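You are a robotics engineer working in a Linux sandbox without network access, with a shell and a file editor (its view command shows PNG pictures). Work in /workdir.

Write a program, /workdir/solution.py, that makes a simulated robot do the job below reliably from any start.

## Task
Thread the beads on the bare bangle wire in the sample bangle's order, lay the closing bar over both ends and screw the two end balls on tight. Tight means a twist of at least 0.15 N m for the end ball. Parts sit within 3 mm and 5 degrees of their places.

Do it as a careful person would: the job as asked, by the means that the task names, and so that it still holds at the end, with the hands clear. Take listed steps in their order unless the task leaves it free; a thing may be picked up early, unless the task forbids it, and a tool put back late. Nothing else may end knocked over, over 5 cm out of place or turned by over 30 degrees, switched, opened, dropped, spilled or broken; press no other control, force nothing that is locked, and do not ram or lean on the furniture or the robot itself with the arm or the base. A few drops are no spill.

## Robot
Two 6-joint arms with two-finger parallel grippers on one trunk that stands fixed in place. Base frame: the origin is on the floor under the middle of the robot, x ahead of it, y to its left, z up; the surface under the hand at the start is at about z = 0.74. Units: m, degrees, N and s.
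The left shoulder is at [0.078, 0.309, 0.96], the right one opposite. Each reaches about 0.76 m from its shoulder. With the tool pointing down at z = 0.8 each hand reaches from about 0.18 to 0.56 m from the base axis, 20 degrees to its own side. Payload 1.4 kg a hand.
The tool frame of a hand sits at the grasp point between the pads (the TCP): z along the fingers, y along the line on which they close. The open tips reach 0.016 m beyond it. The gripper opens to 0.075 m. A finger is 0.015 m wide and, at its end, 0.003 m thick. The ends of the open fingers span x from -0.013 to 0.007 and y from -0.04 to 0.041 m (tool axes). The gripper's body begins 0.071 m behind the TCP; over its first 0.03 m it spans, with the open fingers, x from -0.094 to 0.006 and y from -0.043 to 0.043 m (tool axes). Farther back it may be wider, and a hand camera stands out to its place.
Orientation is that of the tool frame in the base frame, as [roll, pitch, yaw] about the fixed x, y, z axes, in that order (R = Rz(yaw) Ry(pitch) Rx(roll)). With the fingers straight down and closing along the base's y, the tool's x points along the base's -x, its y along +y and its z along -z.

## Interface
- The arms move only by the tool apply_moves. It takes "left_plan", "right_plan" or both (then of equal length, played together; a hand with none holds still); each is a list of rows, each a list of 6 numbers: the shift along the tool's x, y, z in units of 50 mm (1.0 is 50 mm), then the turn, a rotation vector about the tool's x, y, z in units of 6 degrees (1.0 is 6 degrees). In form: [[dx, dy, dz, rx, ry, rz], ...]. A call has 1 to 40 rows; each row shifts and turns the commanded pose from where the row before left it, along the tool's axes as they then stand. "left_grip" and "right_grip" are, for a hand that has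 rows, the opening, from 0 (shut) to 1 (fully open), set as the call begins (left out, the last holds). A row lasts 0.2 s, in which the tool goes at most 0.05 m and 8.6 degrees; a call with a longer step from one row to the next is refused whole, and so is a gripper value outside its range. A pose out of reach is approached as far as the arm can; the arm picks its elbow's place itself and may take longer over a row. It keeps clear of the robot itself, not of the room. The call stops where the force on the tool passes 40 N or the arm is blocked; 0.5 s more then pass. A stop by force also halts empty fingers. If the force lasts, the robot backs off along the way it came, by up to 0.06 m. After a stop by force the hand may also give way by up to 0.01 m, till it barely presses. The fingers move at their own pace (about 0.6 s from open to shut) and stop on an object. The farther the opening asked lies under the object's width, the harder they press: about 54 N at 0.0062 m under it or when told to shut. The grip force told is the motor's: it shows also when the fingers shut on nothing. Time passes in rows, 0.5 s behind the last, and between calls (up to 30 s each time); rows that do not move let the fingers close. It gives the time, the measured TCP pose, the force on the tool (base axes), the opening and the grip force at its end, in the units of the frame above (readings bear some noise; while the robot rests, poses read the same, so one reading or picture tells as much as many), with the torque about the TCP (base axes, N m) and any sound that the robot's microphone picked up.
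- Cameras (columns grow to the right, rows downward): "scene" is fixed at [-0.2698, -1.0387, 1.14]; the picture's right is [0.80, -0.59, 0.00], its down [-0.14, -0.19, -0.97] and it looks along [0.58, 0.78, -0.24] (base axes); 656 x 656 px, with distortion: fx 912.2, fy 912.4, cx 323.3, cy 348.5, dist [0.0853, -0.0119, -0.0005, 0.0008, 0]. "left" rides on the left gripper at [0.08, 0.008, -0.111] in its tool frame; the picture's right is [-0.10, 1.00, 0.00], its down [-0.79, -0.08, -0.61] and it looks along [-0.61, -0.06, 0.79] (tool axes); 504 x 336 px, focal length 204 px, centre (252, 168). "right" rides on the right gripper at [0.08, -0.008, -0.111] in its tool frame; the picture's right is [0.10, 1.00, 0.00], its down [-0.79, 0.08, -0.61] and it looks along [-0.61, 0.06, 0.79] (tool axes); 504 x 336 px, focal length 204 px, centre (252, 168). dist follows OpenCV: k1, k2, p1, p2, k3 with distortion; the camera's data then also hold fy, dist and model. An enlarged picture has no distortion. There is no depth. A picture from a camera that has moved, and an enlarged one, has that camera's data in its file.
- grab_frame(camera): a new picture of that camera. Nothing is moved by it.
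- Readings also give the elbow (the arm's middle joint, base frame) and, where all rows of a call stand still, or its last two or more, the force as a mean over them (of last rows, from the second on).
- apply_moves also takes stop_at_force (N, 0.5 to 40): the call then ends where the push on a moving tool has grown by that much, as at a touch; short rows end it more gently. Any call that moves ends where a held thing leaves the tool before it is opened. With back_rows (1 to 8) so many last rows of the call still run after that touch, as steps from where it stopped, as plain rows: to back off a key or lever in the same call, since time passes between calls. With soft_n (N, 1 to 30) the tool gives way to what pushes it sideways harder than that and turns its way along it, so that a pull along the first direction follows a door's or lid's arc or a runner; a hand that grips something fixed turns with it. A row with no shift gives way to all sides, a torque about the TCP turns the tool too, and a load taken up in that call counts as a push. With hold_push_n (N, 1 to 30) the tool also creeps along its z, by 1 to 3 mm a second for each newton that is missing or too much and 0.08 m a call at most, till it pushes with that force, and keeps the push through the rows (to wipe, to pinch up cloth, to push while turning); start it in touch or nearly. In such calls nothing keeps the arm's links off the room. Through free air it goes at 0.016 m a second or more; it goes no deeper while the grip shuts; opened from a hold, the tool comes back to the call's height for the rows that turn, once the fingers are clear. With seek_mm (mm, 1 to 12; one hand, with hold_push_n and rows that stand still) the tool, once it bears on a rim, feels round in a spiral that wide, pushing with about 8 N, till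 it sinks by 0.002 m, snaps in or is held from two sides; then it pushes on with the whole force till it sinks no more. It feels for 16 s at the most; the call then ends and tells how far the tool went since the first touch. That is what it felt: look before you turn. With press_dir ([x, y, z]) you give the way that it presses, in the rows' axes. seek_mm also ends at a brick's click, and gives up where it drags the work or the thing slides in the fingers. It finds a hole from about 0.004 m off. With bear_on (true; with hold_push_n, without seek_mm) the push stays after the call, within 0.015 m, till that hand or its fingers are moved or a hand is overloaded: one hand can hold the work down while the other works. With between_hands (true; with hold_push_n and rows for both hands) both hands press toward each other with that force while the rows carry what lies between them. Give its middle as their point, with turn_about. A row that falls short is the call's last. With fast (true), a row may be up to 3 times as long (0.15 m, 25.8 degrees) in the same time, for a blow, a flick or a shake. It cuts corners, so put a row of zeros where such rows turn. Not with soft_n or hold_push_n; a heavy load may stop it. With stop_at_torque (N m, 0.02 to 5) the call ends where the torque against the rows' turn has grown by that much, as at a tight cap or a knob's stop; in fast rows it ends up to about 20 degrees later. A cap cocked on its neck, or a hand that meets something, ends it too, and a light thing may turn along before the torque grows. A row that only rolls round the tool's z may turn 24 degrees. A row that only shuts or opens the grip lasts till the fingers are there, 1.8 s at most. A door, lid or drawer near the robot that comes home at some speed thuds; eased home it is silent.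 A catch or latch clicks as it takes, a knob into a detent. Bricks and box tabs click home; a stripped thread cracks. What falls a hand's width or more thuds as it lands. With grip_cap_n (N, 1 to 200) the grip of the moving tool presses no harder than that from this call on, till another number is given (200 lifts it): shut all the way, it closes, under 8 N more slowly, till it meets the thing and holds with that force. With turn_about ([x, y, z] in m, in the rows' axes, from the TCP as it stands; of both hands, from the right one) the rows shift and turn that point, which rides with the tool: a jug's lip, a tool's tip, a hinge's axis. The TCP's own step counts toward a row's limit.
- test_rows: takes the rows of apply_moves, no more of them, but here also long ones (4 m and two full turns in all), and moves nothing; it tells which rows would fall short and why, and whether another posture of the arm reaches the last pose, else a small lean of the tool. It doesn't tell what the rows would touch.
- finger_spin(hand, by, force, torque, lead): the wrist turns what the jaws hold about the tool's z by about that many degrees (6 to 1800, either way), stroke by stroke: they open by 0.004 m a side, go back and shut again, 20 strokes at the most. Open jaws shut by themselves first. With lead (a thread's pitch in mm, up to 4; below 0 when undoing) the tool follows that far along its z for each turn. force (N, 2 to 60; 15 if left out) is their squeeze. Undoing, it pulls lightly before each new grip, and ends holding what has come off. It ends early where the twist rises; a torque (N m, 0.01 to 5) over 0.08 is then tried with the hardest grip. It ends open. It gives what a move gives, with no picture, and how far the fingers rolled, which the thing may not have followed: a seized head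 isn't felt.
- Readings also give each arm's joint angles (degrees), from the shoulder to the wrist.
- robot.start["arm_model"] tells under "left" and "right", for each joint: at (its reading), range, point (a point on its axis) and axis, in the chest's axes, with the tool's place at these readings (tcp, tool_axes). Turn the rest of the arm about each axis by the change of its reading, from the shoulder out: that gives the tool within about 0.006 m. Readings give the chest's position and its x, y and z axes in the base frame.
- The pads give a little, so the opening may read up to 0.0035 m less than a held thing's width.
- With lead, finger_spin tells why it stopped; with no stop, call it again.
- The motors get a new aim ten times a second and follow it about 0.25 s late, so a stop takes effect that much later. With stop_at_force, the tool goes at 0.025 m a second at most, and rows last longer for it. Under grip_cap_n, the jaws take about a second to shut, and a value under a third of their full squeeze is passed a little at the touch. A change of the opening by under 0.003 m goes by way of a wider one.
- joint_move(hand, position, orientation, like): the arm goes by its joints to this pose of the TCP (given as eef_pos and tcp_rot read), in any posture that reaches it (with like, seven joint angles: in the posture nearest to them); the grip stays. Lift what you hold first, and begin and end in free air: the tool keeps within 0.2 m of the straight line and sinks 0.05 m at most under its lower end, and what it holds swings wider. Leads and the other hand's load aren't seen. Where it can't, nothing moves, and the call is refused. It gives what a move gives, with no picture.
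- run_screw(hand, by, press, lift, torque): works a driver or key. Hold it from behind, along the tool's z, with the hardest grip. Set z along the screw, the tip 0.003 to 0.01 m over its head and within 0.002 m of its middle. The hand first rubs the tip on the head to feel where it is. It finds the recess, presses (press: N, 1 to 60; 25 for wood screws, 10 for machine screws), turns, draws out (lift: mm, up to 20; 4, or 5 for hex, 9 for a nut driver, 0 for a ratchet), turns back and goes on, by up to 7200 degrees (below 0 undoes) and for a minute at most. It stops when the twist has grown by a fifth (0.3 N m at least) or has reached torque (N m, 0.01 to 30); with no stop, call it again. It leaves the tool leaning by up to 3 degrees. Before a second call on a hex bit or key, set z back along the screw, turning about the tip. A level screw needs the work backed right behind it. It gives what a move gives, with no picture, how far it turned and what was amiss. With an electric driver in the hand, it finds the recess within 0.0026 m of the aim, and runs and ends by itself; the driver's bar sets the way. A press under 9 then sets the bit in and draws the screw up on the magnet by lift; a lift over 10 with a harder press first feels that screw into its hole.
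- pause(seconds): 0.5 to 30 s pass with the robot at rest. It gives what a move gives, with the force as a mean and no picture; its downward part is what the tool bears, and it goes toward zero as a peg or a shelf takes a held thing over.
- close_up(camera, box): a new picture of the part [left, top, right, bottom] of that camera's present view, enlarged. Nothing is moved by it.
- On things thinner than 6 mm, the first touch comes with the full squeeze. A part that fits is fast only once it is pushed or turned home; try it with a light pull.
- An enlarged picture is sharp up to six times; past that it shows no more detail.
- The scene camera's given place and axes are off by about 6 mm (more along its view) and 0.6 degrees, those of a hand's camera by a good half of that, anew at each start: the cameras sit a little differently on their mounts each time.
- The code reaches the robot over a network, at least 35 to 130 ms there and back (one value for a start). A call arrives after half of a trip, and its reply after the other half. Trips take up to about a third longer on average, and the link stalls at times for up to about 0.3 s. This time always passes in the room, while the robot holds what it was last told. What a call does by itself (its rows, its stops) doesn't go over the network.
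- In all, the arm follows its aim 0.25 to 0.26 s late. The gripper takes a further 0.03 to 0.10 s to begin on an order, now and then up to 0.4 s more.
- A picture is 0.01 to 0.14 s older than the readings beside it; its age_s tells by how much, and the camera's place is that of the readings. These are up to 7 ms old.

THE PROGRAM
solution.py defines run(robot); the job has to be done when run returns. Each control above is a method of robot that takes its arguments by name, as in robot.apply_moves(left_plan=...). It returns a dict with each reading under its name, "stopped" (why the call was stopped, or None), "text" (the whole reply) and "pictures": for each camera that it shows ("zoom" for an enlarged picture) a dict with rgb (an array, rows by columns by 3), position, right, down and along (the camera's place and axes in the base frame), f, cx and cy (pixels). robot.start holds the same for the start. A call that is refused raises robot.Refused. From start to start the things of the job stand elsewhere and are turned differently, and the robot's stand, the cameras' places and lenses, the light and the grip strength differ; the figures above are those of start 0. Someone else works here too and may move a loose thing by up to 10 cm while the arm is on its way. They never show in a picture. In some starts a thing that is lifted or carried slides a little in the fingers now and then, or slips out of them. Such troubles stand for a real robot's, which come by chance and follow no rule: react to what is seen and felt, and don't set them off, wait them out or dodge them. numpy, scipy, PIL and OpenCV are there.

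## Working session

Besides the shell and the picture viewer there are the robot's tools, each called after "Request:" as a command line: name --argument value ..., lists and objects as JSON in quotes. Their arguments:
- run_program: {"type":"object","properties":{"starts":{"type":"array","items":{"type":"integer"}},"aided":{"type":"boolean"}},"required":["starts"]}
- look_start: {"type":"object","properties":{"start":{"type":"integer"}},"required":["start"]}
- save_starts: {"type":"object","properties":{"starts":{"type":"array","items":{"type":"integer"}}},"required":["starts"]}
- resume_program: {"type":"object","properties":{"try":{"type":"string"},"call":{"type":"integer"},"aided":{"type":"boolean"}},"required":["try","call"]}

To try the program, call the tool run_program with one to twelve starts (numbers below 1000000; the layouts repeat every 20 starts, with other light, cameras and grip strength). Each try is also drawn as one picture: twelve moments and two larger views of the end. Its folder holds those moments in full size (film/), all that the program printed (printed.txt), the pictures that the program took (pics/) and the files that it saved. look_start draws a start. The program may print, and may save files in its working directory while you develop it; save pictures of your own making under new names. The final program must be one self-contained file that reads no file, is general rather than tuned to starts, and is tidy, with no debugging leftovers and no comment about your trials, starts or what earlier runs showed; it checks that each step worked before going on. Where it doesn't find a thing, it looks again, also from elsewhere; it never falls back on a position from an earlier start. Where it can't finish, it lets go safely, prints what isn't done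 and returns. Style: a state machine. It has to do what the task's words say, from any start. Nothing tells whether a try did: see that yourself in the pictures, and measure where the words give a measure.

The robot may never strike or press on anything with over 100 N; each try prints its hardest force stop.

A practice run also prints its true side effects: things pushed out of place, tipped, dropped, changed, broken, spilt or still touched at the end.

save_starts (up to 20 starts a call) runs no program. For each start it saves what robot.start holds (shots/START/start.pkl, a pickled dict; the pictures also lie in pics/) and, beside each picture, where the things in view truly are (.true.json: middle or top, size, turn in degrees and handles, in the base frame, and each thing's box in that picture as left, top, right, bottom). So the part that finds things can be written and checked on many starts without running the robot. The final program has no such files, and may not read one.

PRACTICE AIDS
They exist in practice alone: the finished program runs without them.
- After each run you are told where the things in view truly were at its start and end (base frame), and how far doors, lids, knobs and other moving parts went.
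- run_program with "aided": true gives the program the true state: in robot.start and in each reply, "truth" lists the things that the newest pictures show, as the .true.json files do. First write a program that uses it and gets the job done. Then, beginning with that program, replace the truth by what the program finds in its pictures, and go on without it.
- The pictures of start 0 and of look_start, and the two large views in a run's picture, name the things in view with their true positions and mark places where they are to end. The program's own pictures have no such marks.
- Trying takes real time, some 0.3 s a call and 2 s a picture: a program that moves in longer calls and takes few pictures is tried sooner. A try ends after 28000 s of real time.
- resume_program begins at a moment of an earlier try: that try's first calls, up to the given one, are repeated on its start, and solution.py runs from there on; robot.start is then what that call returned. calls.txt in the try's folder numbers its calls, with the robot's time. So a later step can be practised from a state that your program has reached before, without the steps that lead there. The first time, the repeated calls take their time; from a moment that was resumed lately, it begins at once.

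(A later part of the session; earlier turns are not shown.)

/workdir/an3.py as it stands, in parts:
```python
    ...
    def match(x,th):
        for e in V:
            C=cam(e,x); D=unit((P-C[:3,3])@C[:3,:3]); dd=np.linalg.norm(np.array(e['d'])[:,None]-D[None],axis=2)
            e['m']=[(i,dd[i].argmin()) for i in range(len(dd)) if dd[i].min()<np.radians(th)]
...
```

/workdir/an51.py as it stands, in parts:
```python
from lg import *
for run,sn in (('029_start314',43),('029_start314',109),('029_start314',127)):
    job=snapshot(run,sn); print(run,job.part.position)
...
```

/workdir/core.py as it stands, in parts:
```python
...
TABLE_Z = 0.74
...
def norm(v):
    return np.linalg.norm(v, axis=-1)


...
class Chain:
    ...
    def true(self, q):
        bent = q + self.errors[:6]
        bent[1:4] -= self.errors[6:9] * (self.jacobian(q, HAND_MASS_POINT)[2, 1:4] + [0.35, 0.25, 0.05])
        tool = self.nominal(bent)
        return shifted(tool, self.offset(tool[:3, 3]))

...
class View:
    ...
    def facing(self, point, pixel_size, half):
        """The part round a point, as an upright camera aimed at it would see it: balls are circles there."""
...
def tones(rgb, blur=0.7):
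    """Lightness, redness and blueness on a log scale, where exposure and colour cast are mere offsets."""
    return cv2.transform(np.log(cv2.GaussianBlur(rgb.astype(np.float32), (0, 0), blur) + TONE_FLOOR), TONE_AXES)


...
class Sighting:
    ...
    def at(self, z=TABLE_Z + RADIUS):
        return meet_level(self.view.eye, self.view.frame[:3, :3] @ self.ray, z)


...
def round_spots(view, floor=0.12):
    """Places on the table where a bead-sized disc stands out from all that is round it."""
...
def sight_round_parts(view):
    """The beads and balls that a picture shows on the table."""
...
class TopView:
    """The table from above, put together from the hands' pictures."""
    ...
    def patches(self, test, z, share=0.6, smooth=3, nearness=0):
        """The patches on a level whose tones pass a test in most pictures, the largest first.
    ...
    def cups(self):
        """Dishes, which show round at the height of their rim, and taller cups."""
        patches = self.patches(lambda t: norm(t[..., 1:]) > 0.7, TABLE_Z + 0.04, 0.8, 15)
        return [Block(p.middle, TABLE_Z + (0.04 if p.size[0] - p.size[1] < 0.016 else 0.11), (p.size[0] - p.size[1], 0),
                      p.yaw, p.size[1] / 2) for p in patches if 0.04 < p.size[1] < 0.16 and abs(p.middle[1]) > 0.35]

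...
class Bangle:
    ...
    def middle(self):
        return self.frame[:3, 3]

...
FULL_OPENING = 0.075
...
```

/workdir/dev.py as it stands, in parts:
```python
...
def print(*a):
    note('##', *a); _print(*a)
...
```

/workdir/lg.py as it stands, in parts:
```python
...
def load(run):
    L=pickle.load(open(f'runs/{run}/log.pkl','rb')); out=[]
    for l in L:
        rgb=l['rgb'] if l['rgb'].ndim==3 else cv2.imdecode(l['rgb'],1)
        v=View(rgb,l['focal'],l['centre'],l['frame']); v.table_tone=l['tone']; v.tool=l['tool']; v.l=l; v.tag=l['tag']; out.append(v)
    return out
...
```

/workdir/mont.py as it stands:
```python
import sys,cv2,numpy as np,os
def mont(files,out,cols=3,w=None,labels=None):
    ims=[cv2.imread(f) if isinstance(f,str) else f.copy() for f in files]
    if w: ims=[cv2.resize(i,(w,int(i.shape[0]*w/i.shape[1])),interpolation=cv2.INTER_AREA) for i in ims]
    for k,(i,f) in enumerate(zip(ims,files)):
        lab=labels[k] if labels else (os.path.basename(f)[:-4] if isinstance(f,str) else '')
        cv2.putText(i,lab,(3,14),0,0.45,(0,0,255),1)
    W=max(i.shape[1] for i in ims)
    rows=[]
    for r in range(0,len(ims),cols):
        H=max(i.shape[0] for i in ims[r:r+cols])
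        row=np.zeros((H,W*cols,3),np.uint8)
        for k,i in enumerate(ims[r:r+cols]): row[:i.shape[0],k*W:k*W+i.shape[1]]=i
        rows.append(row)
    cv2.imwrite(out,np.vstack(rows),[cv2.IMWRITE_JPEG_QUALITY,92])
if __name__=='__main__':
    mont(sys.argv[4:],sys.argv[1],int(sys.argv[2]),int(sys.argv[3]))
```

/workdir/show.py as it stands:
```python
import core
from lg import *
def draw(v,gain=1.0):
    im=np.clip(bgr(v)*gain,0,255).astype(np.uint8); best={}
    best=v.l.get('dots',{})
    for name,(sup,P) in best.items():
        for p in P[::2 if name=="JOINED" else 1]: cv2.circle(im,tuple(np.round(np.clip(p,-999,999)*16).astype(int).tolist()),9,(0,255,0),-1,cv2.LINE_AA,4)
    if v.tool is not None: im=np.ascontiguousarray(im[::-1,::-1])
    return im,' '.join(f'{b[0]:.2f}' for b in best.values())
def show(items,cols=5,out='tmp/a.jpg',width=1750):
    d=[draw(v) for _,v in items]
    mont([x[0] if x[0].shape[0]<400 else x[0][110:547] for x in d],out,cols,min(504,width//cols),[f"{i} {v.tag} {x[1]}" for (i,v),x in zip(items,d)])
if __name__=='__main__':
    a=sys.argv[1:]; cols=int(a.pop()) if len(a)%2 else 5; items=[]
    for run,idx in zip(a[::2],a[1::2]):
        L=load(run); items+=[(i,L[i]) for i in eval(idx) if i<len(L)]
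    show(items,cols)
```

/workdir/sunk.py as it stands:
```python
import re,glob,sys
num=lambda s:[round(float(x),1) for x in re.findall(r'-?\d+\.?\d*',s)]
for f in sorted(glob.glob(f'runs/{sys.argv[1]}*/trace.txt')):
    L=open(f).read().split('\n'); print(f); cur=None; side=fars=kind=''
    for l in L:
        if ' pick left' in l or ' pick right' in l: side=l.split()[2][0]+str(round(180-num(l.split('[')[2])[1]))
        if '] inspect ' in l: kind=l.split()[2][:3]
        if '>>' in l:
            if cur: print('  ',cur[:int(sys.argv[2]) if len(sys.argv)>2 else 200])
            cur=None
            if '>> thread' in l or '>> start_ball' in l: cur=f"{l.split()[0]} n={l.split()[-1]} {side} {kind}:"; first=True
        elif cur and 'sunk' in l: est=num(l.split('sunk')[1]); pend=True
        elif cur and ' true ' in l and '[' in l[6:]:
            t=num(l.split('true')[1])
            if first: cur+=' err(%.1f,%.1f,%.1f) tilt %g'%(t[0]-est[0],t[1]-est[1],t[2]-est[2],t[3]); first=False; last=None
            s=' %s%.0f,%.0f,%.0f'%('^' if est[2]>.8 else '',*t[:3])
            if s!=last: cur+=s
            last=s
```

```bash
cd /workdir && cat runs/02[2-9]*/trace.txt | grep "\] inspect " | awk '{print $3, $5}' | sort -k2 -n | awk '$2>0' | head -24 | tr '\n' ';'; echo; cat runs/02[2-9]*/trace.txt | grep -c "\] inspect "; python3 - <<'E'
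import json
for s in (9,17):
  for cam in ('scene','left','right'):
    t=json.load(open(f'/workdir/shots/{s}/pics/000_{cam}.true.json'))['things']
    print(s,cam,[(x['name'],x.get('centre')) for x in t if not x['name'].endswith(' bead')])
E
```

```text
white 0.356;white 0.381;white 0.387;white 0.42;white 0.452;white 0.462;white 0.479;white 0.485;white 0.512;white 0.523;yellow 0.527;white 0.538;white 0.542;end 0.567;end 0.576;white 0.592;yellow 0.598;white 0.604;yellow 0.609;end 0.62;white 0.62;white 0.621;white 0.627;yellow 0.627;
548
9 scene [('closing bar', [0.521, 0.356, 0.758]), ('end ball', [0.322, 0.062, 0.747]), ('end ball', [0.455, -0.397, 0.747]), ('bead dish', [0.478, 0.516, 0.76])]
9 left [('closing bar', [0.521, 0.356, 0.758]), ('end ball', [0.322, 0.062, 0.747]), ('end ball', [0.455, -0.397, 0.747]), ('bead dish', [0.478, 0.516, 0.76])]
9 right [('closing bar', [0.521, 0.356, 0.758]), ('end ball', [0.322, 0.062, 0.747]), ('end ball', [0.455, -0.397, 0.747]), ('bead dish', [0.478, 0.516, 0.76])]
17 scene [('closing bar', [0.605, 0.35, 0.758]), ('end ball', [0.434, 0.114, 0.747]), ('end ball', [0.689, -0.193, 0.747]), ('bead dish', [0.528, 0.516, 0.76])]
17 left [('closing bar', [0.605, 0.35, 0.758]), ('end ball', [0.434, 0.114, 0.747]), ('end ball', [0.689, -0.193, 0.747]), ('bead dish', [0.528, 0.516, 0.76])]
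17 right [('closing bar', [0.605, 0.35, 0.758]), ('end ball', [0.434, 0.114, 0.747]), ('end ball', [0.689, -0.193, 0.747]), ('bead dish', [0.528, 0.516, 0.76])]
```

```bash
cd /workdir && grep -n "inspect white bead 0\.\(3\|4\)" runs/02[2-9]*/trace.txt | cut -c1-140; grep -n ">> survey\|>> find_wire" runs/029_start314/trace.txt; cat > an55.py <<'E'
from lg import *
import core
core.note=lambda *a:None
L=load('029_start314')
for a,b in ((0,28),(42,70)):
    vs=L[a:b]; print([v.tag for v in vs][:2])
    top=TopView(vs,FULL_OPENING)
    for c in top.cups(): print(c)
    print([ (p.middle.round(3),np.round(p.size,3)) for p in top.patches(lambda t: norm(t[..., 1:]) > 0.7, TABLE_Z + 0.04, 0.8, 15)])
E
python3 an55.py; python3 show.py 029_start314 "[46,47,79,80,81,82,83,84]" 4
```

```text
runs/026_start117/trace.txt:94:[50] inspect white bead 0.462 [ 685.30  202.69  750.74] [-0.00 -0.00  1.00]
runs/029_start204/trace.txt:82:[51] inspect white bead 0.485 [ 681.54  167.59  748.57] [ 0.00 -0.00  1.00]
runs/029_start208/trace.txt:69:[46] inspect white bead 0.452 [ 623.43   11.81  750.69] [-0.00  0.00  1.00]
runs/029_start307/trace.txt:83:[52] inspect white bead 0.479 [ 688.82   76.72  747.26] [ 0.00 -0.00  1.00]
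runs/029_start307/trace.txt:285:[108] inspect white bead 0.387 [ 644.56   30.35  750.18] [ 0.00 -0.00  1.00]
runs/029_start307/trace.txt:290:[110] inspect white bead 0.381 [ 646.20   30.30  749.41] [-0.00  0.00  1.00]
runs/029_start307/trace.txt:295:[112] inspect white bead 0.42 [ 647.17   29.59  748.30] [-0.00  0.00  1.00]
runs/029_start314/trace.txt:95:[81] inspect white bead 0.356 [ 682.35  575.66  753.40] [-0.31  0.95  0.00]
1:[-1] >> survey call 0 snap 0 t=0 real=0 
2:[27] >> find_wire call 46 snap 1 t=38 real=133 0
54:[41] >> survey call 95 snap 22 t=135 real=197 1
55:[69] >> find_wire call 142 snap 23 t=173 real=233 1
['l survey_views', 'l survey_views']
Block(middle=array([ 0.84,  0.76,  0.78]), top=0.85, size=(0.11325643956661224, 0), yaw=41.00908279418945, radius=0.026279956102371216)
Block(middle=array([ 0.53, -0.52,  0.78]), top=0.85, size=(0.04039990156888962, 0), yaw=-78.69009208679199, radius=0.03314363956451416)
Block(middle=array([ 0.75, -0.53,  0.78]), top=0.85, size=(0.03488263487815857, 0), yaw=-63.434919357299805, radius=0.033093828707933426)
Block(middle=array([ 0.88,  0.60,  0.78]), top=0.85, size=(0.019999973475933075, 0), yaw=0.0, radius=0.02900001034140587)
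[(array([ 0.57,  0.69,  0.78]), array([ 0.40,  0.23])), (array([ 0.84,  0.76,  0.78]), array([ 0.17,  0.05])), (array([ 0.53, -0.52,  0.78]), array([ 0.11,  0.07])), (array([ 0.75, -0.53,  0.78]), array([ 0.10,  0.07])), (array([ 0.88,  0.60,  0.78]), array([ 0.08,  0.06]))]
['l survey_views', 'l survey_views']
Block(middle=array([ 0.87,  0.61,  0.78]), top=0.85, size=(0.032000064849853516, 0), yaw=-90.0, radius=0.05199998617172241)
Block(middle=array([ 0.73, -0.53,  0.78]), top=0.85, size=(0.03398820012807846, 0), yaw=-63.43494987487793, radius=0.04382695257663727)
Block(middle=array([ 0.51, -0.52,  0.78]), top=0.78, size=(0.010000020265579224, 0), yaw=-90.0, radius=0.04500000178813934)
[(array([ 0.63,  0.67,  0.78]), array([ 0.48,  0.25])), (array([ 0.87,  0.61,  0.78]), array([ 0.14,  0.10])), (array([ 0.73, -0.53,  0.78]), array([ 0.12,  0.09])), (array([ 0.90,  0.28,  0.78]), array([ 0.41,  0.03])), (array([ 0.52, -0.52,  0.78]), array([ 0.10,  0.09])), (array([ 0.90, -0.45,  0.78]), array([ 0.10,  0.03])), (array([ 0.46,  0.04,  0.78]), array([ 0.05,  0.04])), (array([ 0.90,  0.78,  0.78]), array([ 0.04,  0.03])), (array([ 0.91, -0.37,  0.78]), array([ 0.03,  0.01]))]
```

View /workdir/tmp/a.jpg

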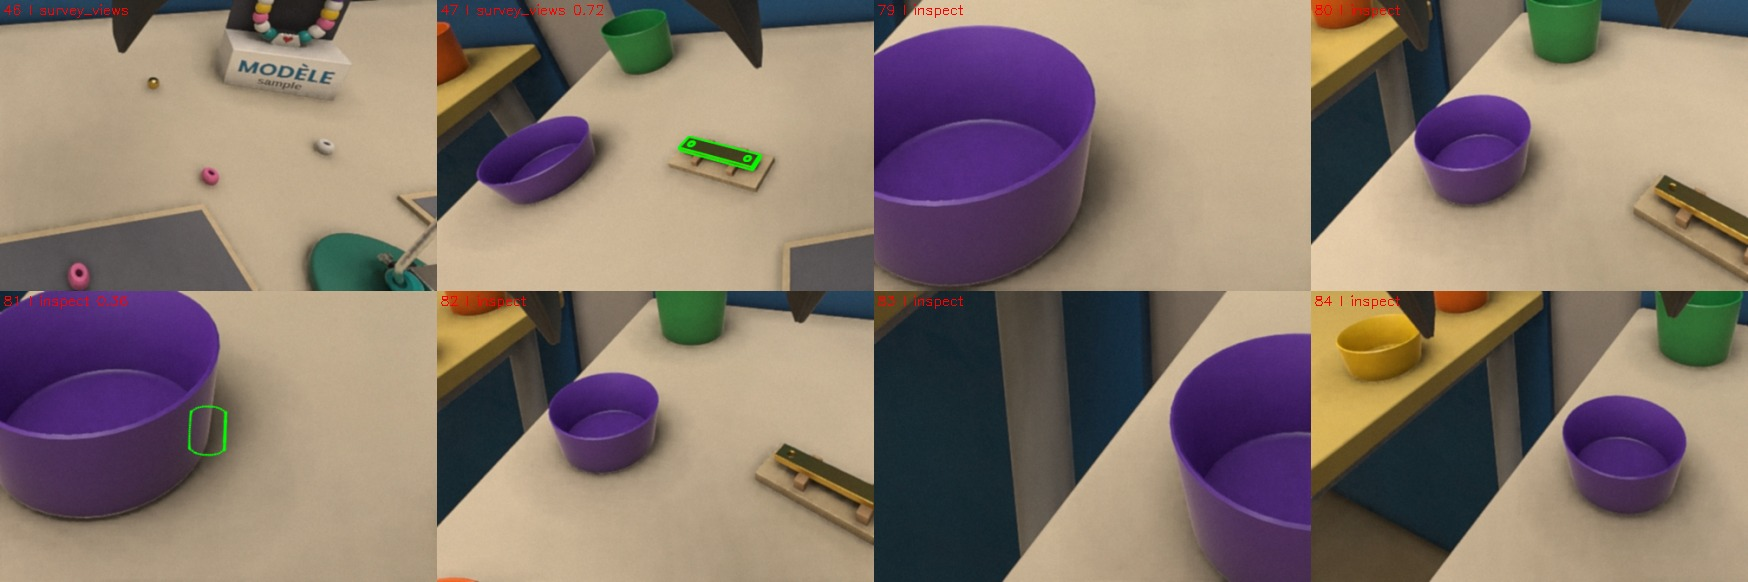

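```bash
cd /workdir && cat > an56.py <<'E'
from lg import *
import core,re,os
core.note=lambda *a:None
rows=[]
for run in sorted(os.listdir('runs')):
    if run[:3] not in ('026','027','028','029'): continue
    T=open(f'runs/{run}/trace.txt').read().split('\n'); L=load(run)
    for l in T:
        m=re.match(r'\[(\d+)\] inspect white bead (\S+) \[(.*?)\]',l)
        if m:
            v=L[int(m[1])]; p=np.array(m[3].split(),float)/1e3
            for s in sight_round_parts(v):
                if s.kind=='white':
                    c=max([c for c,q in round_spots(v) if norm(q-s.at())<0.006]+[0])
                    t=np.median(tones(v.facing(s.at(),0.00025,22).rgb),(0,1))-v.table_tone
                    rows.append((round(s.roundness,2),round(s.free,2),round(float(c),2),float(m[2]),run,m[1],round(norm(s.at(p[2])-p)*1e3),t,round(s.distance/norm(s.at()-v.eye),2)))
rows.sort(key=lambda r:r[0])
for r in rows[:22]: print(*r)
print(len(rows))
for r in sorted(rows,key=lambda r:r[1])[:6]: print(*r)
E
python3 an56.py
```

```text
0.43 0.78 0.14 0.751 028_start201 102 85 [-0.24 -0.03  0.09] 1.02
0.43 0.69 1.02 0.0 028_start207 106 39 [-0.12 -0.05  0.14] 1.05
0.43 0.75 0.14 0.0 028_start207 106 55 [-0.12 -0.03  0.11] 0.98
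0.43 0.64 0.18 0.0 029_start314 79 9 [-0.64  0.03  0.02] 1.0
0.43 1.0 0.14 0.627 029_start314 133 102 [-0.15 -0.01  0.07] 1.07
0.44 0.99 0.17 0.751 028_start201 102 73 [-0.31 -0.03  0.10] 1.06
0.46 0.94 0.13 0.665 028_start206 112 41 [-0.76 -0.06  0.03] 1.03
0.46 1.0 0.17 0.0 028_start207 106 70 [-0.23 -0.00  0.09] 1.07
0.47 0.64 0.2 0.356 029_start314 81 7 [-0.75  0.04  0.05] 1.04
0.49 0.78 0.26 0.751 028_start201 102 77 [-0.22 -0.04  0.10] 0.94
0.49 1.0 0.16 0.751 028_start201 102 62 [-0.31 -0.02  0.09] 1.08
0.49 0.71 0.21 0.0 029_start314 79 19 [-0.73  0.02  0.05] 1.04
0.5 0.79 0.36 0.751 028_start201 102 83 [-0.20 -0.07  0.15] 0.95
0.51 0.97 0.18 0.627 029_start314 133 102 [-0.14 -0.01  0.09] 0.98
0.6 1.0 0.31 0.79 027_start112 94 1 [-0.25 -0.08  0.24] 1.03
0.61 0.74 0.56 0.0 029_start305 45 696 [-0.39 -0.07  0.19] 1.08
0.61 0.81 0.21 0.0 029_start305 45 694 [-0.43 -0.05  0.14] 1.12
0.62 1.0 0.36 0.856 029_start215 102 1 [-0.03 -0.06  0.19] 1.05
0.62 0.72 0.49 0.0 029_start305 45 683 [-0.37 -0.07  0.18] 0.94
0.62 1.0 0.3 0.783 029_start314 85 0 [-0.18 -0.06  0.16] 1.02
0.64 1.0 0.32 0.89 028_start201 94 0 [-0.10 -0.06  0.21] 1.04
0.65 1.0 0.24 0.769 028_start201 46 0 [-0.03 -0.05  0.18] 1.01
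152
0.43 0.64 0.18 0.0 029_start314 79 9 [-0.64  0.03  0.02] 1.0
0.47 0.64 0.2 0.356 029_start314 81 7 [-0.75  0.04  0.05] 1.04
0.71 0.68 1.87 0.751 028_start201 102 91 [-0.15 -0.08  0.17] 1.03
0.43 0.69 1.02 0.0 028_start207 106 39 [-0.12 -0.05  0.14] 1.05
0.49 0.71 0.21 0.0 029_start314 79 19 [-0.73  0.02  0.05] 1.04
0.62 0.72 0.49 0.0 029_start305 45 683 [-0.37 -0.07  0.18] 0.94
```

```bash
cd /workdir && cat mkcache.py an40.py; ls tmp/*.pkl tmp/cache* 2>/dev/null | head -80
```

```text
from lg import *
import os
from multiprocessing import Pool
def go(run):
    f=f'tmp/sv_{run}.pkl'
    if os.path.exists(f): return
    s=int(run.split('start')[1])
    if run.startswith('014'): V=pickle.load(open(f'tmp/c14_{s}.pkl','rb'))[0][:28]
    else:
        V=handviews(run)[:28]
        d=pickle.loads(pickle.load(open(f'runs/{run}/snaps.pkl','rb'))[1][2])
        for v in V:
            vars(v.chain).update({k:x for k,x in d['arms'][v.chain.side=='right'].items()}); v.put(v.chain.true(v.joints))
    pickle.dump(V,open(f,'wb'))
if __name__=='__main__':
    runs=[os.path.basename(r) for p in sys.argv[1:] for r in glob.glob(f'runs/{p}*')]
    Pool(2).map(go,runs)
from lg import *
from multiprocessing import Pool
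def go(f):
    V=pickle.load(open(f,'rb')); s=int(f.split('start')[1][:-4])
    S=[g for v in V for g in sight_round_parts(v)]
    T=Table(); top=TopView(V,.075)
    try: T.find_fixtures(top); T.find_parts(top,S)
    except Trouble as e: return f,e
    arms=list(dict.fromkeys(v.chain for v in V)); out=[]
    pickle.dump((T,arms),open(f'tmp/tb_{s%20}.pkl','wb'))
    tr=[t for t in truth(s) if t['name'].endswith(('bead','ball','bar'))]
    for t in tr:
        k=t['name'].split()[0 if 'bead' in t['name'] else 1]
        if k not in('red','blue','orange') and not any(p.kind==k and norm((p.position-t['centre'])[:2])<.02 for p in T.parts): out.append(f"MISS {k} {t['centre']}")
    for p in T.parts:
        if p.kind in('red','blue','orange'): continue
        if not any(norm((p.position-t['centre'])[:2])<.02 for t in tr): out.append(f'ghost? {p.kind} {p.position}'); continue
        T.bangle.count=12 if p.kind=='bar' else (13 if p.kind=='ball' else 0)+(p.position[1]<0)
        g=plan_grasp(arms,T,p)
        if not g or g.delivery(T.bangle) is None:
            d=''
            if not g:
                try: plan_drag(arms,T,p); d='drag'
                except Trouble: d='NO DRAG'
            out.append(f"{p.kind} {(p.position[:2]*1e3).astype(int)} {'regrasp' if g else d}")
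    return f[7:10],s,*out
for r in Pool(2).map(go,sorted(glob.glob('tmp/sv_'+(sys.argv[1] if len(sys.argv)>1 else '')+'*.pkl'),key=lambda f:int(f.split('start')[1][:-4])%20)): print(*r,sep='; ')
tmp/c14_1.pkl
tmp/c14_11.pkl
tmp/c14_15.pkl
tmp/c14_16.pkl
tmp/c14_17.pkl
tmp/c14_2.pkl
tmp/c14_3.pkl
tmp/c14_6.pkl
tmp/c14_7.pkl
tmp/c14_8.pkl
tmp/cal_1.pkl
tmp/cal_11.pkl
tmp/cal_14.pkl
tmp/cal_15.pkl
tmp/cal_17.pkl
tmp/cal_4.pkl
tmp/cal_6.pkl
tmp/cal_7.pkl
tmp/cal_8.pkl
tmp/cal_9.pkl
tmp/rows.pkl
tmp/sv_014_start1.pkl
tmp/sv_014_start11.pkl
tmp/sv_014_start15.pkl
tmp/sv_014_start16.pkl
tmp/sv_014_start17.pkl
tmp/sv_014_start2.pkl
tmp/sv_014_start3.pkl
tmp/sv_014_start6.pkl
tmp/sv_014_start7.pkl
tmp/sv_014_start8.pkl
tmp/sv_018_start0.pkl
tmp/sv_018_start4.pkl
tmp/sv_018_start5.pkl
tmp/sv_018_start9.pkl
tmp/sv_019_start0.pkl
tmp/sv_019_start1.pkl
tmp/sv_019_start15.pkl
tmp/sv_019_start6.pkl
tmp/sv_022_start0.pkl
tmp/sv_022_start1.pkl
tmp/sv_022_start6.pkl
tmp/sv_022_start7.pkl
tmp/sv_022_start9.pkl
tmp/sv_024_start100.pkl
tmp/sv_024_start103.pkl
tmp/sv_024_start111.pkl
tmp/sv_024_start114.pkl
tmp/sv_027_start110.pkl
tmp/sv_027_start112.pkl
tmp/sv_027_start113.pkl
tmp/sv_027_start118.pkl
tmp/sv_028_start201.pkl
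tmp/sv_028_start202.pkl
tmp/sv_028_start203.pkl
tmp/sv_028_start205.pkl
tmp/sv_028_start206.pkl
tmp/sv_028_start207.pkl
tmp/sv_028_start211.pkl
tmp/sv_028_start214.pkl
tmp/tb_0.pkl
tmp/tb_1.pkl
tmp/tb_10.pkl
tmp/tb_100.pkl
tmp/tb_103.pkl
tmp/tb_11.pkl
tmp/tb_111.pkl
tmp/tb_114.pkl
tmp/tb_12.pkl
tmp/tb_13.pkl
tmp/tb_14.pkl
tmp/tb_15.pkl
tmp/tb_16.pkl
tmp/tb_17.pkl
tmp/tb_18.pkl
tmp/tb_2.pkl
tmp/tb_3.pkl
tmp/tb_4.pkl
tmp/tb_5.pkl
tmp/tb_6.pkl
```

```bash
cd /workdir && python3 sunk.py 029 230 | grep -v "^runs" | awk 'length>95' | head -60; python3 sunk.py 029 230 | grep "n=12"
```

```text
   [132] n=12 l35 pur: err(-2.6,1.5,2.4) tilt 1 ^0,2,4 0,3,0 1,3,0 ^2,2,4 3,3,0 ^-3,1,2 -3,2,0 -2,2,0
   [135] n=12 l35 pur: err(-3.9,1.4,1.3) tilt 1 ^-2,1,4 -1,2,0 -0,2,-0 ^1,1,4 2,2,0 ^-3,2,4 -2,2,0
   [68] n=4 l40 pin: err(0.4,-0.3,1.9) tilt 1 ^-0,-2,6 -2,-3,0 -0,-3,0 1,-2,-1 ^-3,-0,3 -2,-2,0 -1,-2,-1 -1,0,-7
   [213] n=11 l40 pur: err(-1.2,-1.4,-0.2) tilt 1 ^-2,-2,2 1,-2,-1 ^-4,-1,2 -1,-1,-1 -1,-1,-6 -1,-1,-11
   [52] n=2 l40 whi: err(-0.2,-0.2,0.9) tilt 1 ^-1,-1,2 -1,-3,0 -0,-3,0 0,-2,0 ^-3,0,1 -3,1,0 -2,1,-1 -1,1,-1 ^1,1,3 2,-1,-1
   [69] n=4 l40 pin: err(-1.0,-0.7,0.0) tilt 1 ^-3,-1,2 -1,-3,0 -1,-2,0 ^-4,-2,2 -3,-2,0 -2,-3,0 -1,-4,0 ^0,0,3 1,-0,-8
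   [133] n=12 l35 pur: err(-3.9,1.1,2.3) tilt 1 ^-1,1,4 -0,2,0 1,1,0 1,1,-0 ^1,0,4 2,1,0 ^-2,1,4 -3,1,0 -1,-0,-0 1,1,-8
   [132] n=12 l35 pur: err(-2.1,-1.3,0.3) tilt 1 ^1,-1,2 -0,-1,-4 -1,-1,-10
   [158] n=12 l40 pur: err(-4.6,0.5,2.4) tilt 0 ^-2,1,6 -1,1,-4 -1,1,-10
   [152] n=12 l40 pur: err(-4.4,0.8,2.3) tilt 1 ^-2,1,4 -1,3,0 -0,3,0 1,4,0 ^-0,1,4 -0,1,-6
   [132] n=12 l35 pur: err(-2.6,1.5,2.4) tilt 1 ^0,2,4 0,3,0 1,3,0 ^2,2,4 3,3,0 ^-3,1,2 -3,2,0 -2,2,0
   [135] n=12 l35 pur: err(-3.9,1.4,1.3) tilt 1 ^-2,1,4 -1,2,0 -0,2,-0 ^1,1,4 2,2,0 ^-3,2,4 -2,2,0
   [138] n=12 l35 pur: err(-3.1,1.4,1.7) tilt 1 ^-1,1,4 -0,1,-0 1,0,-6 1,1,-12
   [132] n=12 l45 pur: err(-2.8,0.3,2.8) tilt 1 ^-1,-0,4 -1,1,-6 -1,1,-8
   [221] n=12 l40 pur: err(-4.0,0.6,2.1) tilt 1 ^-2,0,4 -1,2,-0 1,1,-4 1,-0,-12
   [152] n=12 r45 pur: err(-3.2,-0.3,1.7) tilt 1 ^-1,-0,4 -1,-1,-4 -1,-1,-10
   [141] n=12 l35 pur: err(-3.9,0.0,1.6) tilt 1 ^-2,-0,4 -1,1,-8
   [139] n=12 l40 pur: err(-4.0,0.7,2.7) tilt 1 ^-2,1,4 -1,-0,-6
   [133] n=12 l35 pur: err(-3.9,1.1,2.3) tilt 1 ^-1,1,4 -0,2,0 1,1,0 1,1,-0 ^1,0,4 2,1,0 ^-2,1,4 -3,1,0 -1,-0,-0 1,1,-8
   [155] n=12 l45 pur: err(-3.4,0.3,0.5) tilt 0 ^-1,-0,4 0,0,-10
```

```bash
cd /workdir && cat > an57.py <<'E'
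import re,glob,sys,numpy as np
num=lambda s:[float(x) for x in re.findall(r'-?\d+\.?\d*',s)]
rows=[]
for f in sorted(glob.glob('runs/02[6-9]*/trace.txt')+glob.glob('runs/03*/trace.txt')):
    L=open(f).read().split('\n'); cur=None; side=''
    for l in L:
        if ' pick left' in l or ' pick right' in l: side=l.split()[2][0]
        if '>>' in l:
            cur=None
            if '>> thread' in l: n=int(l.split()[-1]); cur=True; seq=None
        elif cur and 'above' in l: seq=[]; rows.append((f[5:18],side,n,seq))
        elif cur and 'sunk' in l: est=num(l.split('sunk')[1])
        elif cur and ' true ' in l and '[' in l[6:] and seq is not None: seq.append(est+num(l.split('true')[1])[:3])
np.set_printoptions(precision=1,suppress=True,floatmode='fixed',sign=' ',linewidth=200)
for side in 'lr':
  for end in (0,1,2):
    R=[np.array(s) for r,sd,n,s in rows if sd==side and (2 if n==12 else n%2)==end and len(s)>1 and r[:3]>=(sys.argv[1] if len(sys.argv)>1 else '029')]
    if not R: continue
    a=np.array([s[0] for s in R]); b=np.array([s[1] for s in R]); ok=b[:,5]<-2.5; fin=np.array([s[-1][5]<-2.5 for s in R])
    print(side,['left end','right end','bar'][end],len(R),'first ok',ok.sum(),'sweep ok',fin.sum())
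    print('  err',(a[:,3:]-a[:,:3]).mean(0),(a[:,3:]-a[:,:3]).std(0),' above est',a[:,:3].mean(0),a[:,:3].std(0))
    if ok.any(): print('  ok: above true',a[ok,3:].mean(0),'drift est',(b-a)[ok,:3].mean(0),(b-a)[ok,:3].std(0),'true',(b-a)[ok,3:].mean(0))
    for s in [s for s,k in zip(R,ok) if not k]: print('    ',s[0],s[1],s[-1])
E
python3 an57.py 028
```

```text
l left end 91 first ok 76 sweep ok 79
  err [ 0.1 -0.0  0.3] [ 1.0  0.4  0.6]  above est [-1.3 -0.0  2.0] [ 0.8  0.6  1.0]
  ok: above true [-1.3  0.0  2.2] drift est [ 0.5 -0.1 -9.3] [ 0.6  0.7  1.8] true [ 0.5 -0.0 -9.0]
     [-1.0  0.4  1.4  1.9 -0.7  2.0] [-0.6  0.3 -0.8  1.9 -0.7  0.0] [-0.5 -0.4 -0.8  1.9 -0.7  0.0]
     [-0.7 -0.4  1.1  0.9 -0.3  1.0] [-0.6  0.0 -1.3  0.9 -0.3 -1.0] [-0.3  0.2 -1.3  0.9 -0.3 -1.0]
     [-1.3  0.1  2.3 -3.0 -0.0  2.0] [-0.0 -0.9 -2.9 -1.0 -1.0 -2.0] [  0.3   0.1 -10.0  -1.0  -0.0  -9.0]
     [-0.7 -1.7  4.1 -0.3 -2.0  6.0] [-0.4 -1.4 -2.5 -1.5 -2.8  0.0] [ 1.2 -1.2 -2.9  0.7 -2.1 -1.0]
     [-3.1 -0.6  2.6 -3.1 -0.5  3.0] [-1.5 -0.8 -2.1 -2.3 -1.6  0.0] [-0.7  0.4 -9.7 -1.0  0.2 -7.0]
     [-0.9  0.3  2.5  0.0  0.0  2.0] [ 1.1 -1.2 -0.9  1.5 -1.6  0.0] [ 1.2 -1.3 -1.1  1.5 -1.6  0.0]
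     [-1.4 -0.8  2.5 -1.1 -0.8  4.0] [ 0.5 -1.7 -1.7  0.7 -2.1  0.0] [ 1.1 -1.6 -2.4  0.7 -2.1  0.0]
     [-2.8 -0.6  1.8 -2.1 -0.7  3.0] [-1.7 -0.6 -2.5 -1.1 -0.8 -1.0] [ -1.0   0.5 -17.3  -1.0   0.2 -15.0]
     [-1.1 -0.4  1.1 -1.3 -0.6  2.0] [ 1.3 -2.0 -0.6 -1.0 -2.8  0.0] [ 1.4 -1.8 -1.2  0.2 -2.2  0.0]
     [-3.0  0.3  1.3 -3.2  0.1  1.0] [-2.5  1.1 -0.7 -2.8  1.0  0.0] [-0.1  1.2 -2.0 -0.6  1.3 -1.0]
     [ 1.5  0.5  2.5  1.3  0.6  3.0] [ 2.6 -0.6 -1.3  1.9 -0.7 -1.0] [ 2.5 -0.9 -1.5  1.9 -0.7 -1.0]
     [-1.6 -0.5  2.0 -2.6 -1.2  2.0] [-0.8 -2.2 -0.7 -1.0 -2.8  0.0] [ 0.3 -1.3 -1.0 -0.7 -1.9  0.0]
     [-3.1 -1.4  1.9 -3.9 -1.8  2.0] [-1.6 -2.0 -0.4 -2.9 -2.1  0.0] [-0.6 -2.6 -0.6 -1.4 -3.8  0.0]
     [-1.1 -0.3  3.1  1.0  0.0  3.0] [-0.6 -0.4 -1.7  1.0 -1.0 -1.0] [ 0.1 -0.1 -2.1  1.0 -1.0 -1.0]
     [-0.6 -0.5  1.7  0.9 -0.3  2.0] [-0.2 -0.5 -1.6  1.6 -1.6 -1.0] [ 0.2 -0.1 -1.9  1.6 -1.6 -1.0]
l right end 36 first ok 34 sweep ok 35
  err [ 0.1 -0.1  0.3] [ 0.6  0.6  0.6]  above est [-1.3  0.0  2.0] [ 0.6  0.3  0.7]
  ok: above true [-1.1  0.0  2.2] drift est [ 0.5 -0.0 -9.3] [ 0.7  0.6  1.7] true [ 0.4 -0.1 -8.9]
     [-1.3 -0.6  2.2 -2.5 -2.0  2.0] [ 1.4  0.7 -1.8  0.7 -1.9 -1.0] [ 1.4  0.7 -1.6  0.7 -1.9 -1.0]
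     [-3.5  0.5  1.9 -3.8 -1.4  2.0] [ 0.3 -0.1 -1.7 -0.6 -1.3 -1.0] [ -0.1   0.6 -11.0  -0.6  -1.3 -11.0]
l bar 32 first ok 12 sweep ok 17
  err [-3.7  1.2  1.7] [ 1.1  1.7  1.0]  above est [ 1.3  0.0  2.1] [ 2.4  0.6  0.9]
  ok: above true [-1.4  0.4  3.3] drift est [ 0.6 -0.2 -9.4] [ 1.0  0.9  2.1] true [ 0.7 -0.1 -9.2]
     [ 0.5 -1.0  2.7 -3.0  1.0  4.5] [ 2.1  1.1 -2.3 -2.0  3.0  0.5] [ 9.4  2.6 -2.7  5.0  5.0  0.5]
     [-5.0 -0.3  3.5 -8.0  1.0  6.5] [-3.5  1.4 -3.0 -7.0  3.0  0.5] [ 1.6  1.8 -2.8 -3.0  3.0  0.5]
     [ 0.9 -0.1  2.3 -3.0 -0.0  2.5] [ 2.8  1.1 -2.2 -1.0  1.0 -0.5] [ 4.2 -0.6 -8.4  0.0 -1.0 -7.5]
     [ 1.1  0.3  1.4 -4.0  1.0  3.5] [ 2.6  1.6 -1.5 -3.0  3.0  0.5] [ 8.5  2.1 -1.6  4.0  3.0  0.5]
     [-5.6 -0.4  2.1 -9.0  0.0  3.5] [-2.8  2.7 -1.6 -7.0  3.0  0.5] [ 2.3  2.8 -1.5 -2.0  4.0  0.5]
     [ 0.6  1.0  3.0 -6.0  8.0  7.5] [ 1.2  0.3 -2.1 -6.0  8.0  3.5] [ 6.2  1.8 -1.1 -1.1 10.0  3.5]
     [ -4.8   0.4   1.5 -12.0   7.9   5.5] [ -4.5  -1.7  -2.3 -12.0   5.9   2.5] [-0.6  1.9 -1.9 -8.1 10.0  3.5]
     [ 0.6  0.3  1.6 -1.0  1.0  3.5] [ 2.2  0.7 -2.6 -0.0  2.0 -0.5] [  3.5  -1.1 -12.8   1.0   0.0 -11.5]
     [ 2.4  0.2  2.2 -2.0  1.0  4.5] [ 4.1  1.9 -2.1 -1.0  3.0  0.5] [ 6.1  2.5 -2.3  1.0  4.0  0.5]
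     [ 2.6  0.5  2.1  0.0  2.0  4.5] [ 3.7  1.3 -1.9  0.0  3.0  0.5] [ 5.0  1.3 -2.3  1.0  3.0  0.5]
     [ 5.2  0.4  1.9  2.0  2.0  3.5] [ 5.7  1.6 -2.1  3.0  3.0  0.5] [ 6.4  1.6 -2.1  3.0  3.0  0.5]
     [ 0.5 -0.1  1.8 -3.0  1.0  2.5] [ 0.3  0.7 -1.8 -3.0  2.0  0.5] [ 1.8  0.2 -2.9 -2.0  2.0  0.5]
     [ 1.9 -0.4  2.2 -2.0  1.0  3.5] [ 2.7  0.7 -1.4 -1.0  2.0  0.5] [ 3.7  0.3 -2.3 -0.0  2.0 -0.5]
     [ 4.4 -0.2  1.9  1.0  1.0  3.5] [ 5.7  0.3 -1.0  2.0  2.0  0.5] [ 5.6  0.8 -1.9  2.0  2.0  0.5]
     [ 0.4  0.3  2.9 -3.0  2.0  3.5] [ 0.4  1.0 -1.1 -2.0  2.0  0.5] [ 1.3  0.6 -1.4 -2.0  2.0  0.5]
     [ 2.1 -0.4  1.8 -1.0  1.0  3.5] [ 2.7  0.9 -2.4 -0.0  1.0 -0.5] [  4.2  -0.3 -13.6   1.0   1.0 -12.5]
     [ 2.0 -0.6  2.4 -2.0  0.0  4.5] [ 2.8  1.3 -2.8 -1.0  2.0 -0.5] [  5.0  -0.5 -14.0   1.0  -0.0 -11.5]
     [ 2.9 -0.1  1.2 -1.0  1.0  3.5] [ 3.4  1.5 -2.5 -0.0  2.0  0.5] [ 5.6  0.8 -2.2  1.0  1.0 -0.5]
     [ 4.2 -0.2  2.1  1.0  0.0  3.5] [ 5.9  0.3 -2.3  2.0  1.0  0.5] [ 6.1  0.3 -1.8  2.0  1.0  0.5]
     [ 1.2  0.1  2.6 -2.0  1.0  4.5] [ 0.9  0.1 -1.8 -3.0  1.0  0.5] [  4.3   0.3 -10.1   1.0   1.0  -8.5]
r left end 38 first ok 37 sweep ok 38
  err [ 0.1  0.2  0.5] [ 0.6  0.4  0.5]  above est [-1.2 -0.1  2.0] [ 0.4  0.3  0.8]
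  ok: above true [-1.1  0.1  2.4] drift est [ 0.4  0.1 -9.9] [ 0.6  0.6  1.3] true [ 0.5  0.0 -9.7]
     [-1.2 -0.6  4.2 -1.3 -0.6  6.0] [ 0.3  0.4  0.0  0.0  0.0  1.0] [ 0.8  0.7 -8.8  0.3  0.9 -7.0]
r right end 81 first ok 75 sweep ok 80
  err [ 0.0  0.2  0.3] [ 0.6  0.5  0.7]  above est [-1.2  0.1  2.1] [ 0.4  0.6  0.8]
  ok: above true [-1.2  0.2  2.4] drift est [ 0.5 -0.2 -9.6] [ 0.7  0.8  1.4] true [ 0.5 -0.2 -9.4]
     [-1.6  0.4  1.7 -2.2  0.3  3.0] [ 0.0  0.5 -2.5 -0.7  1.9 -1.0] [  0.6  -0.9 -13.6   0.0  -0.0 -13.0]
     [-1.0 -0.2  2.9 -1.3  0.6  4.0] [-0.2  0.7 -2.7 -0.3  0.9 -1.0] [-0.0  0.1 -7.4 -0.3  0.9 -6.0]
     [-1.9  0.7  2.0 -2.6  1.2  2.0] [-0.4  1.0 -0.3 -2.0  2.5  0.0] [  1.1  -0.7 -10.9   1.3  -0.6 -11.0]
     [-0.3  2.2  3.3 -1.0  2.8  3.0] [ 0.6  1.2 -0.8 -1.0  2.8  0.0] [ 0.8  1.4 -0.9  0.3  2.2  0.0]
     [-2.1  0.1  3.3 -2.5  1.2  3.0] [ 0.1  0.7 -1.9 -0.7  1.9 -1.0] [-0.7 -1.0 -8.0 -0.9 -0.3 -8.0]
     [-1.1 -0.5  2.6 -1.3  0.6  2.0] [-0.7  0.4 -2.6 -0.3  0.9 -1.0] [-0.6 -0.9 -9.0 -0.9 -0.3 -8.0]
r bar 1 first ok 1 sweep ok 1
  err [-3.2 -0.3  1.7] [ 0.0  0.0  0.0]  above est [ 2.2  0.3  2.8] [ 0.0  0.0  0.0]
  ok: above true [-1.0  0.0  4.5] drift est [ 0.2 -0.5 -8.7] [ 0.0  0.0  0.0] true [ 0.0 -1.0 -9.0]
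```

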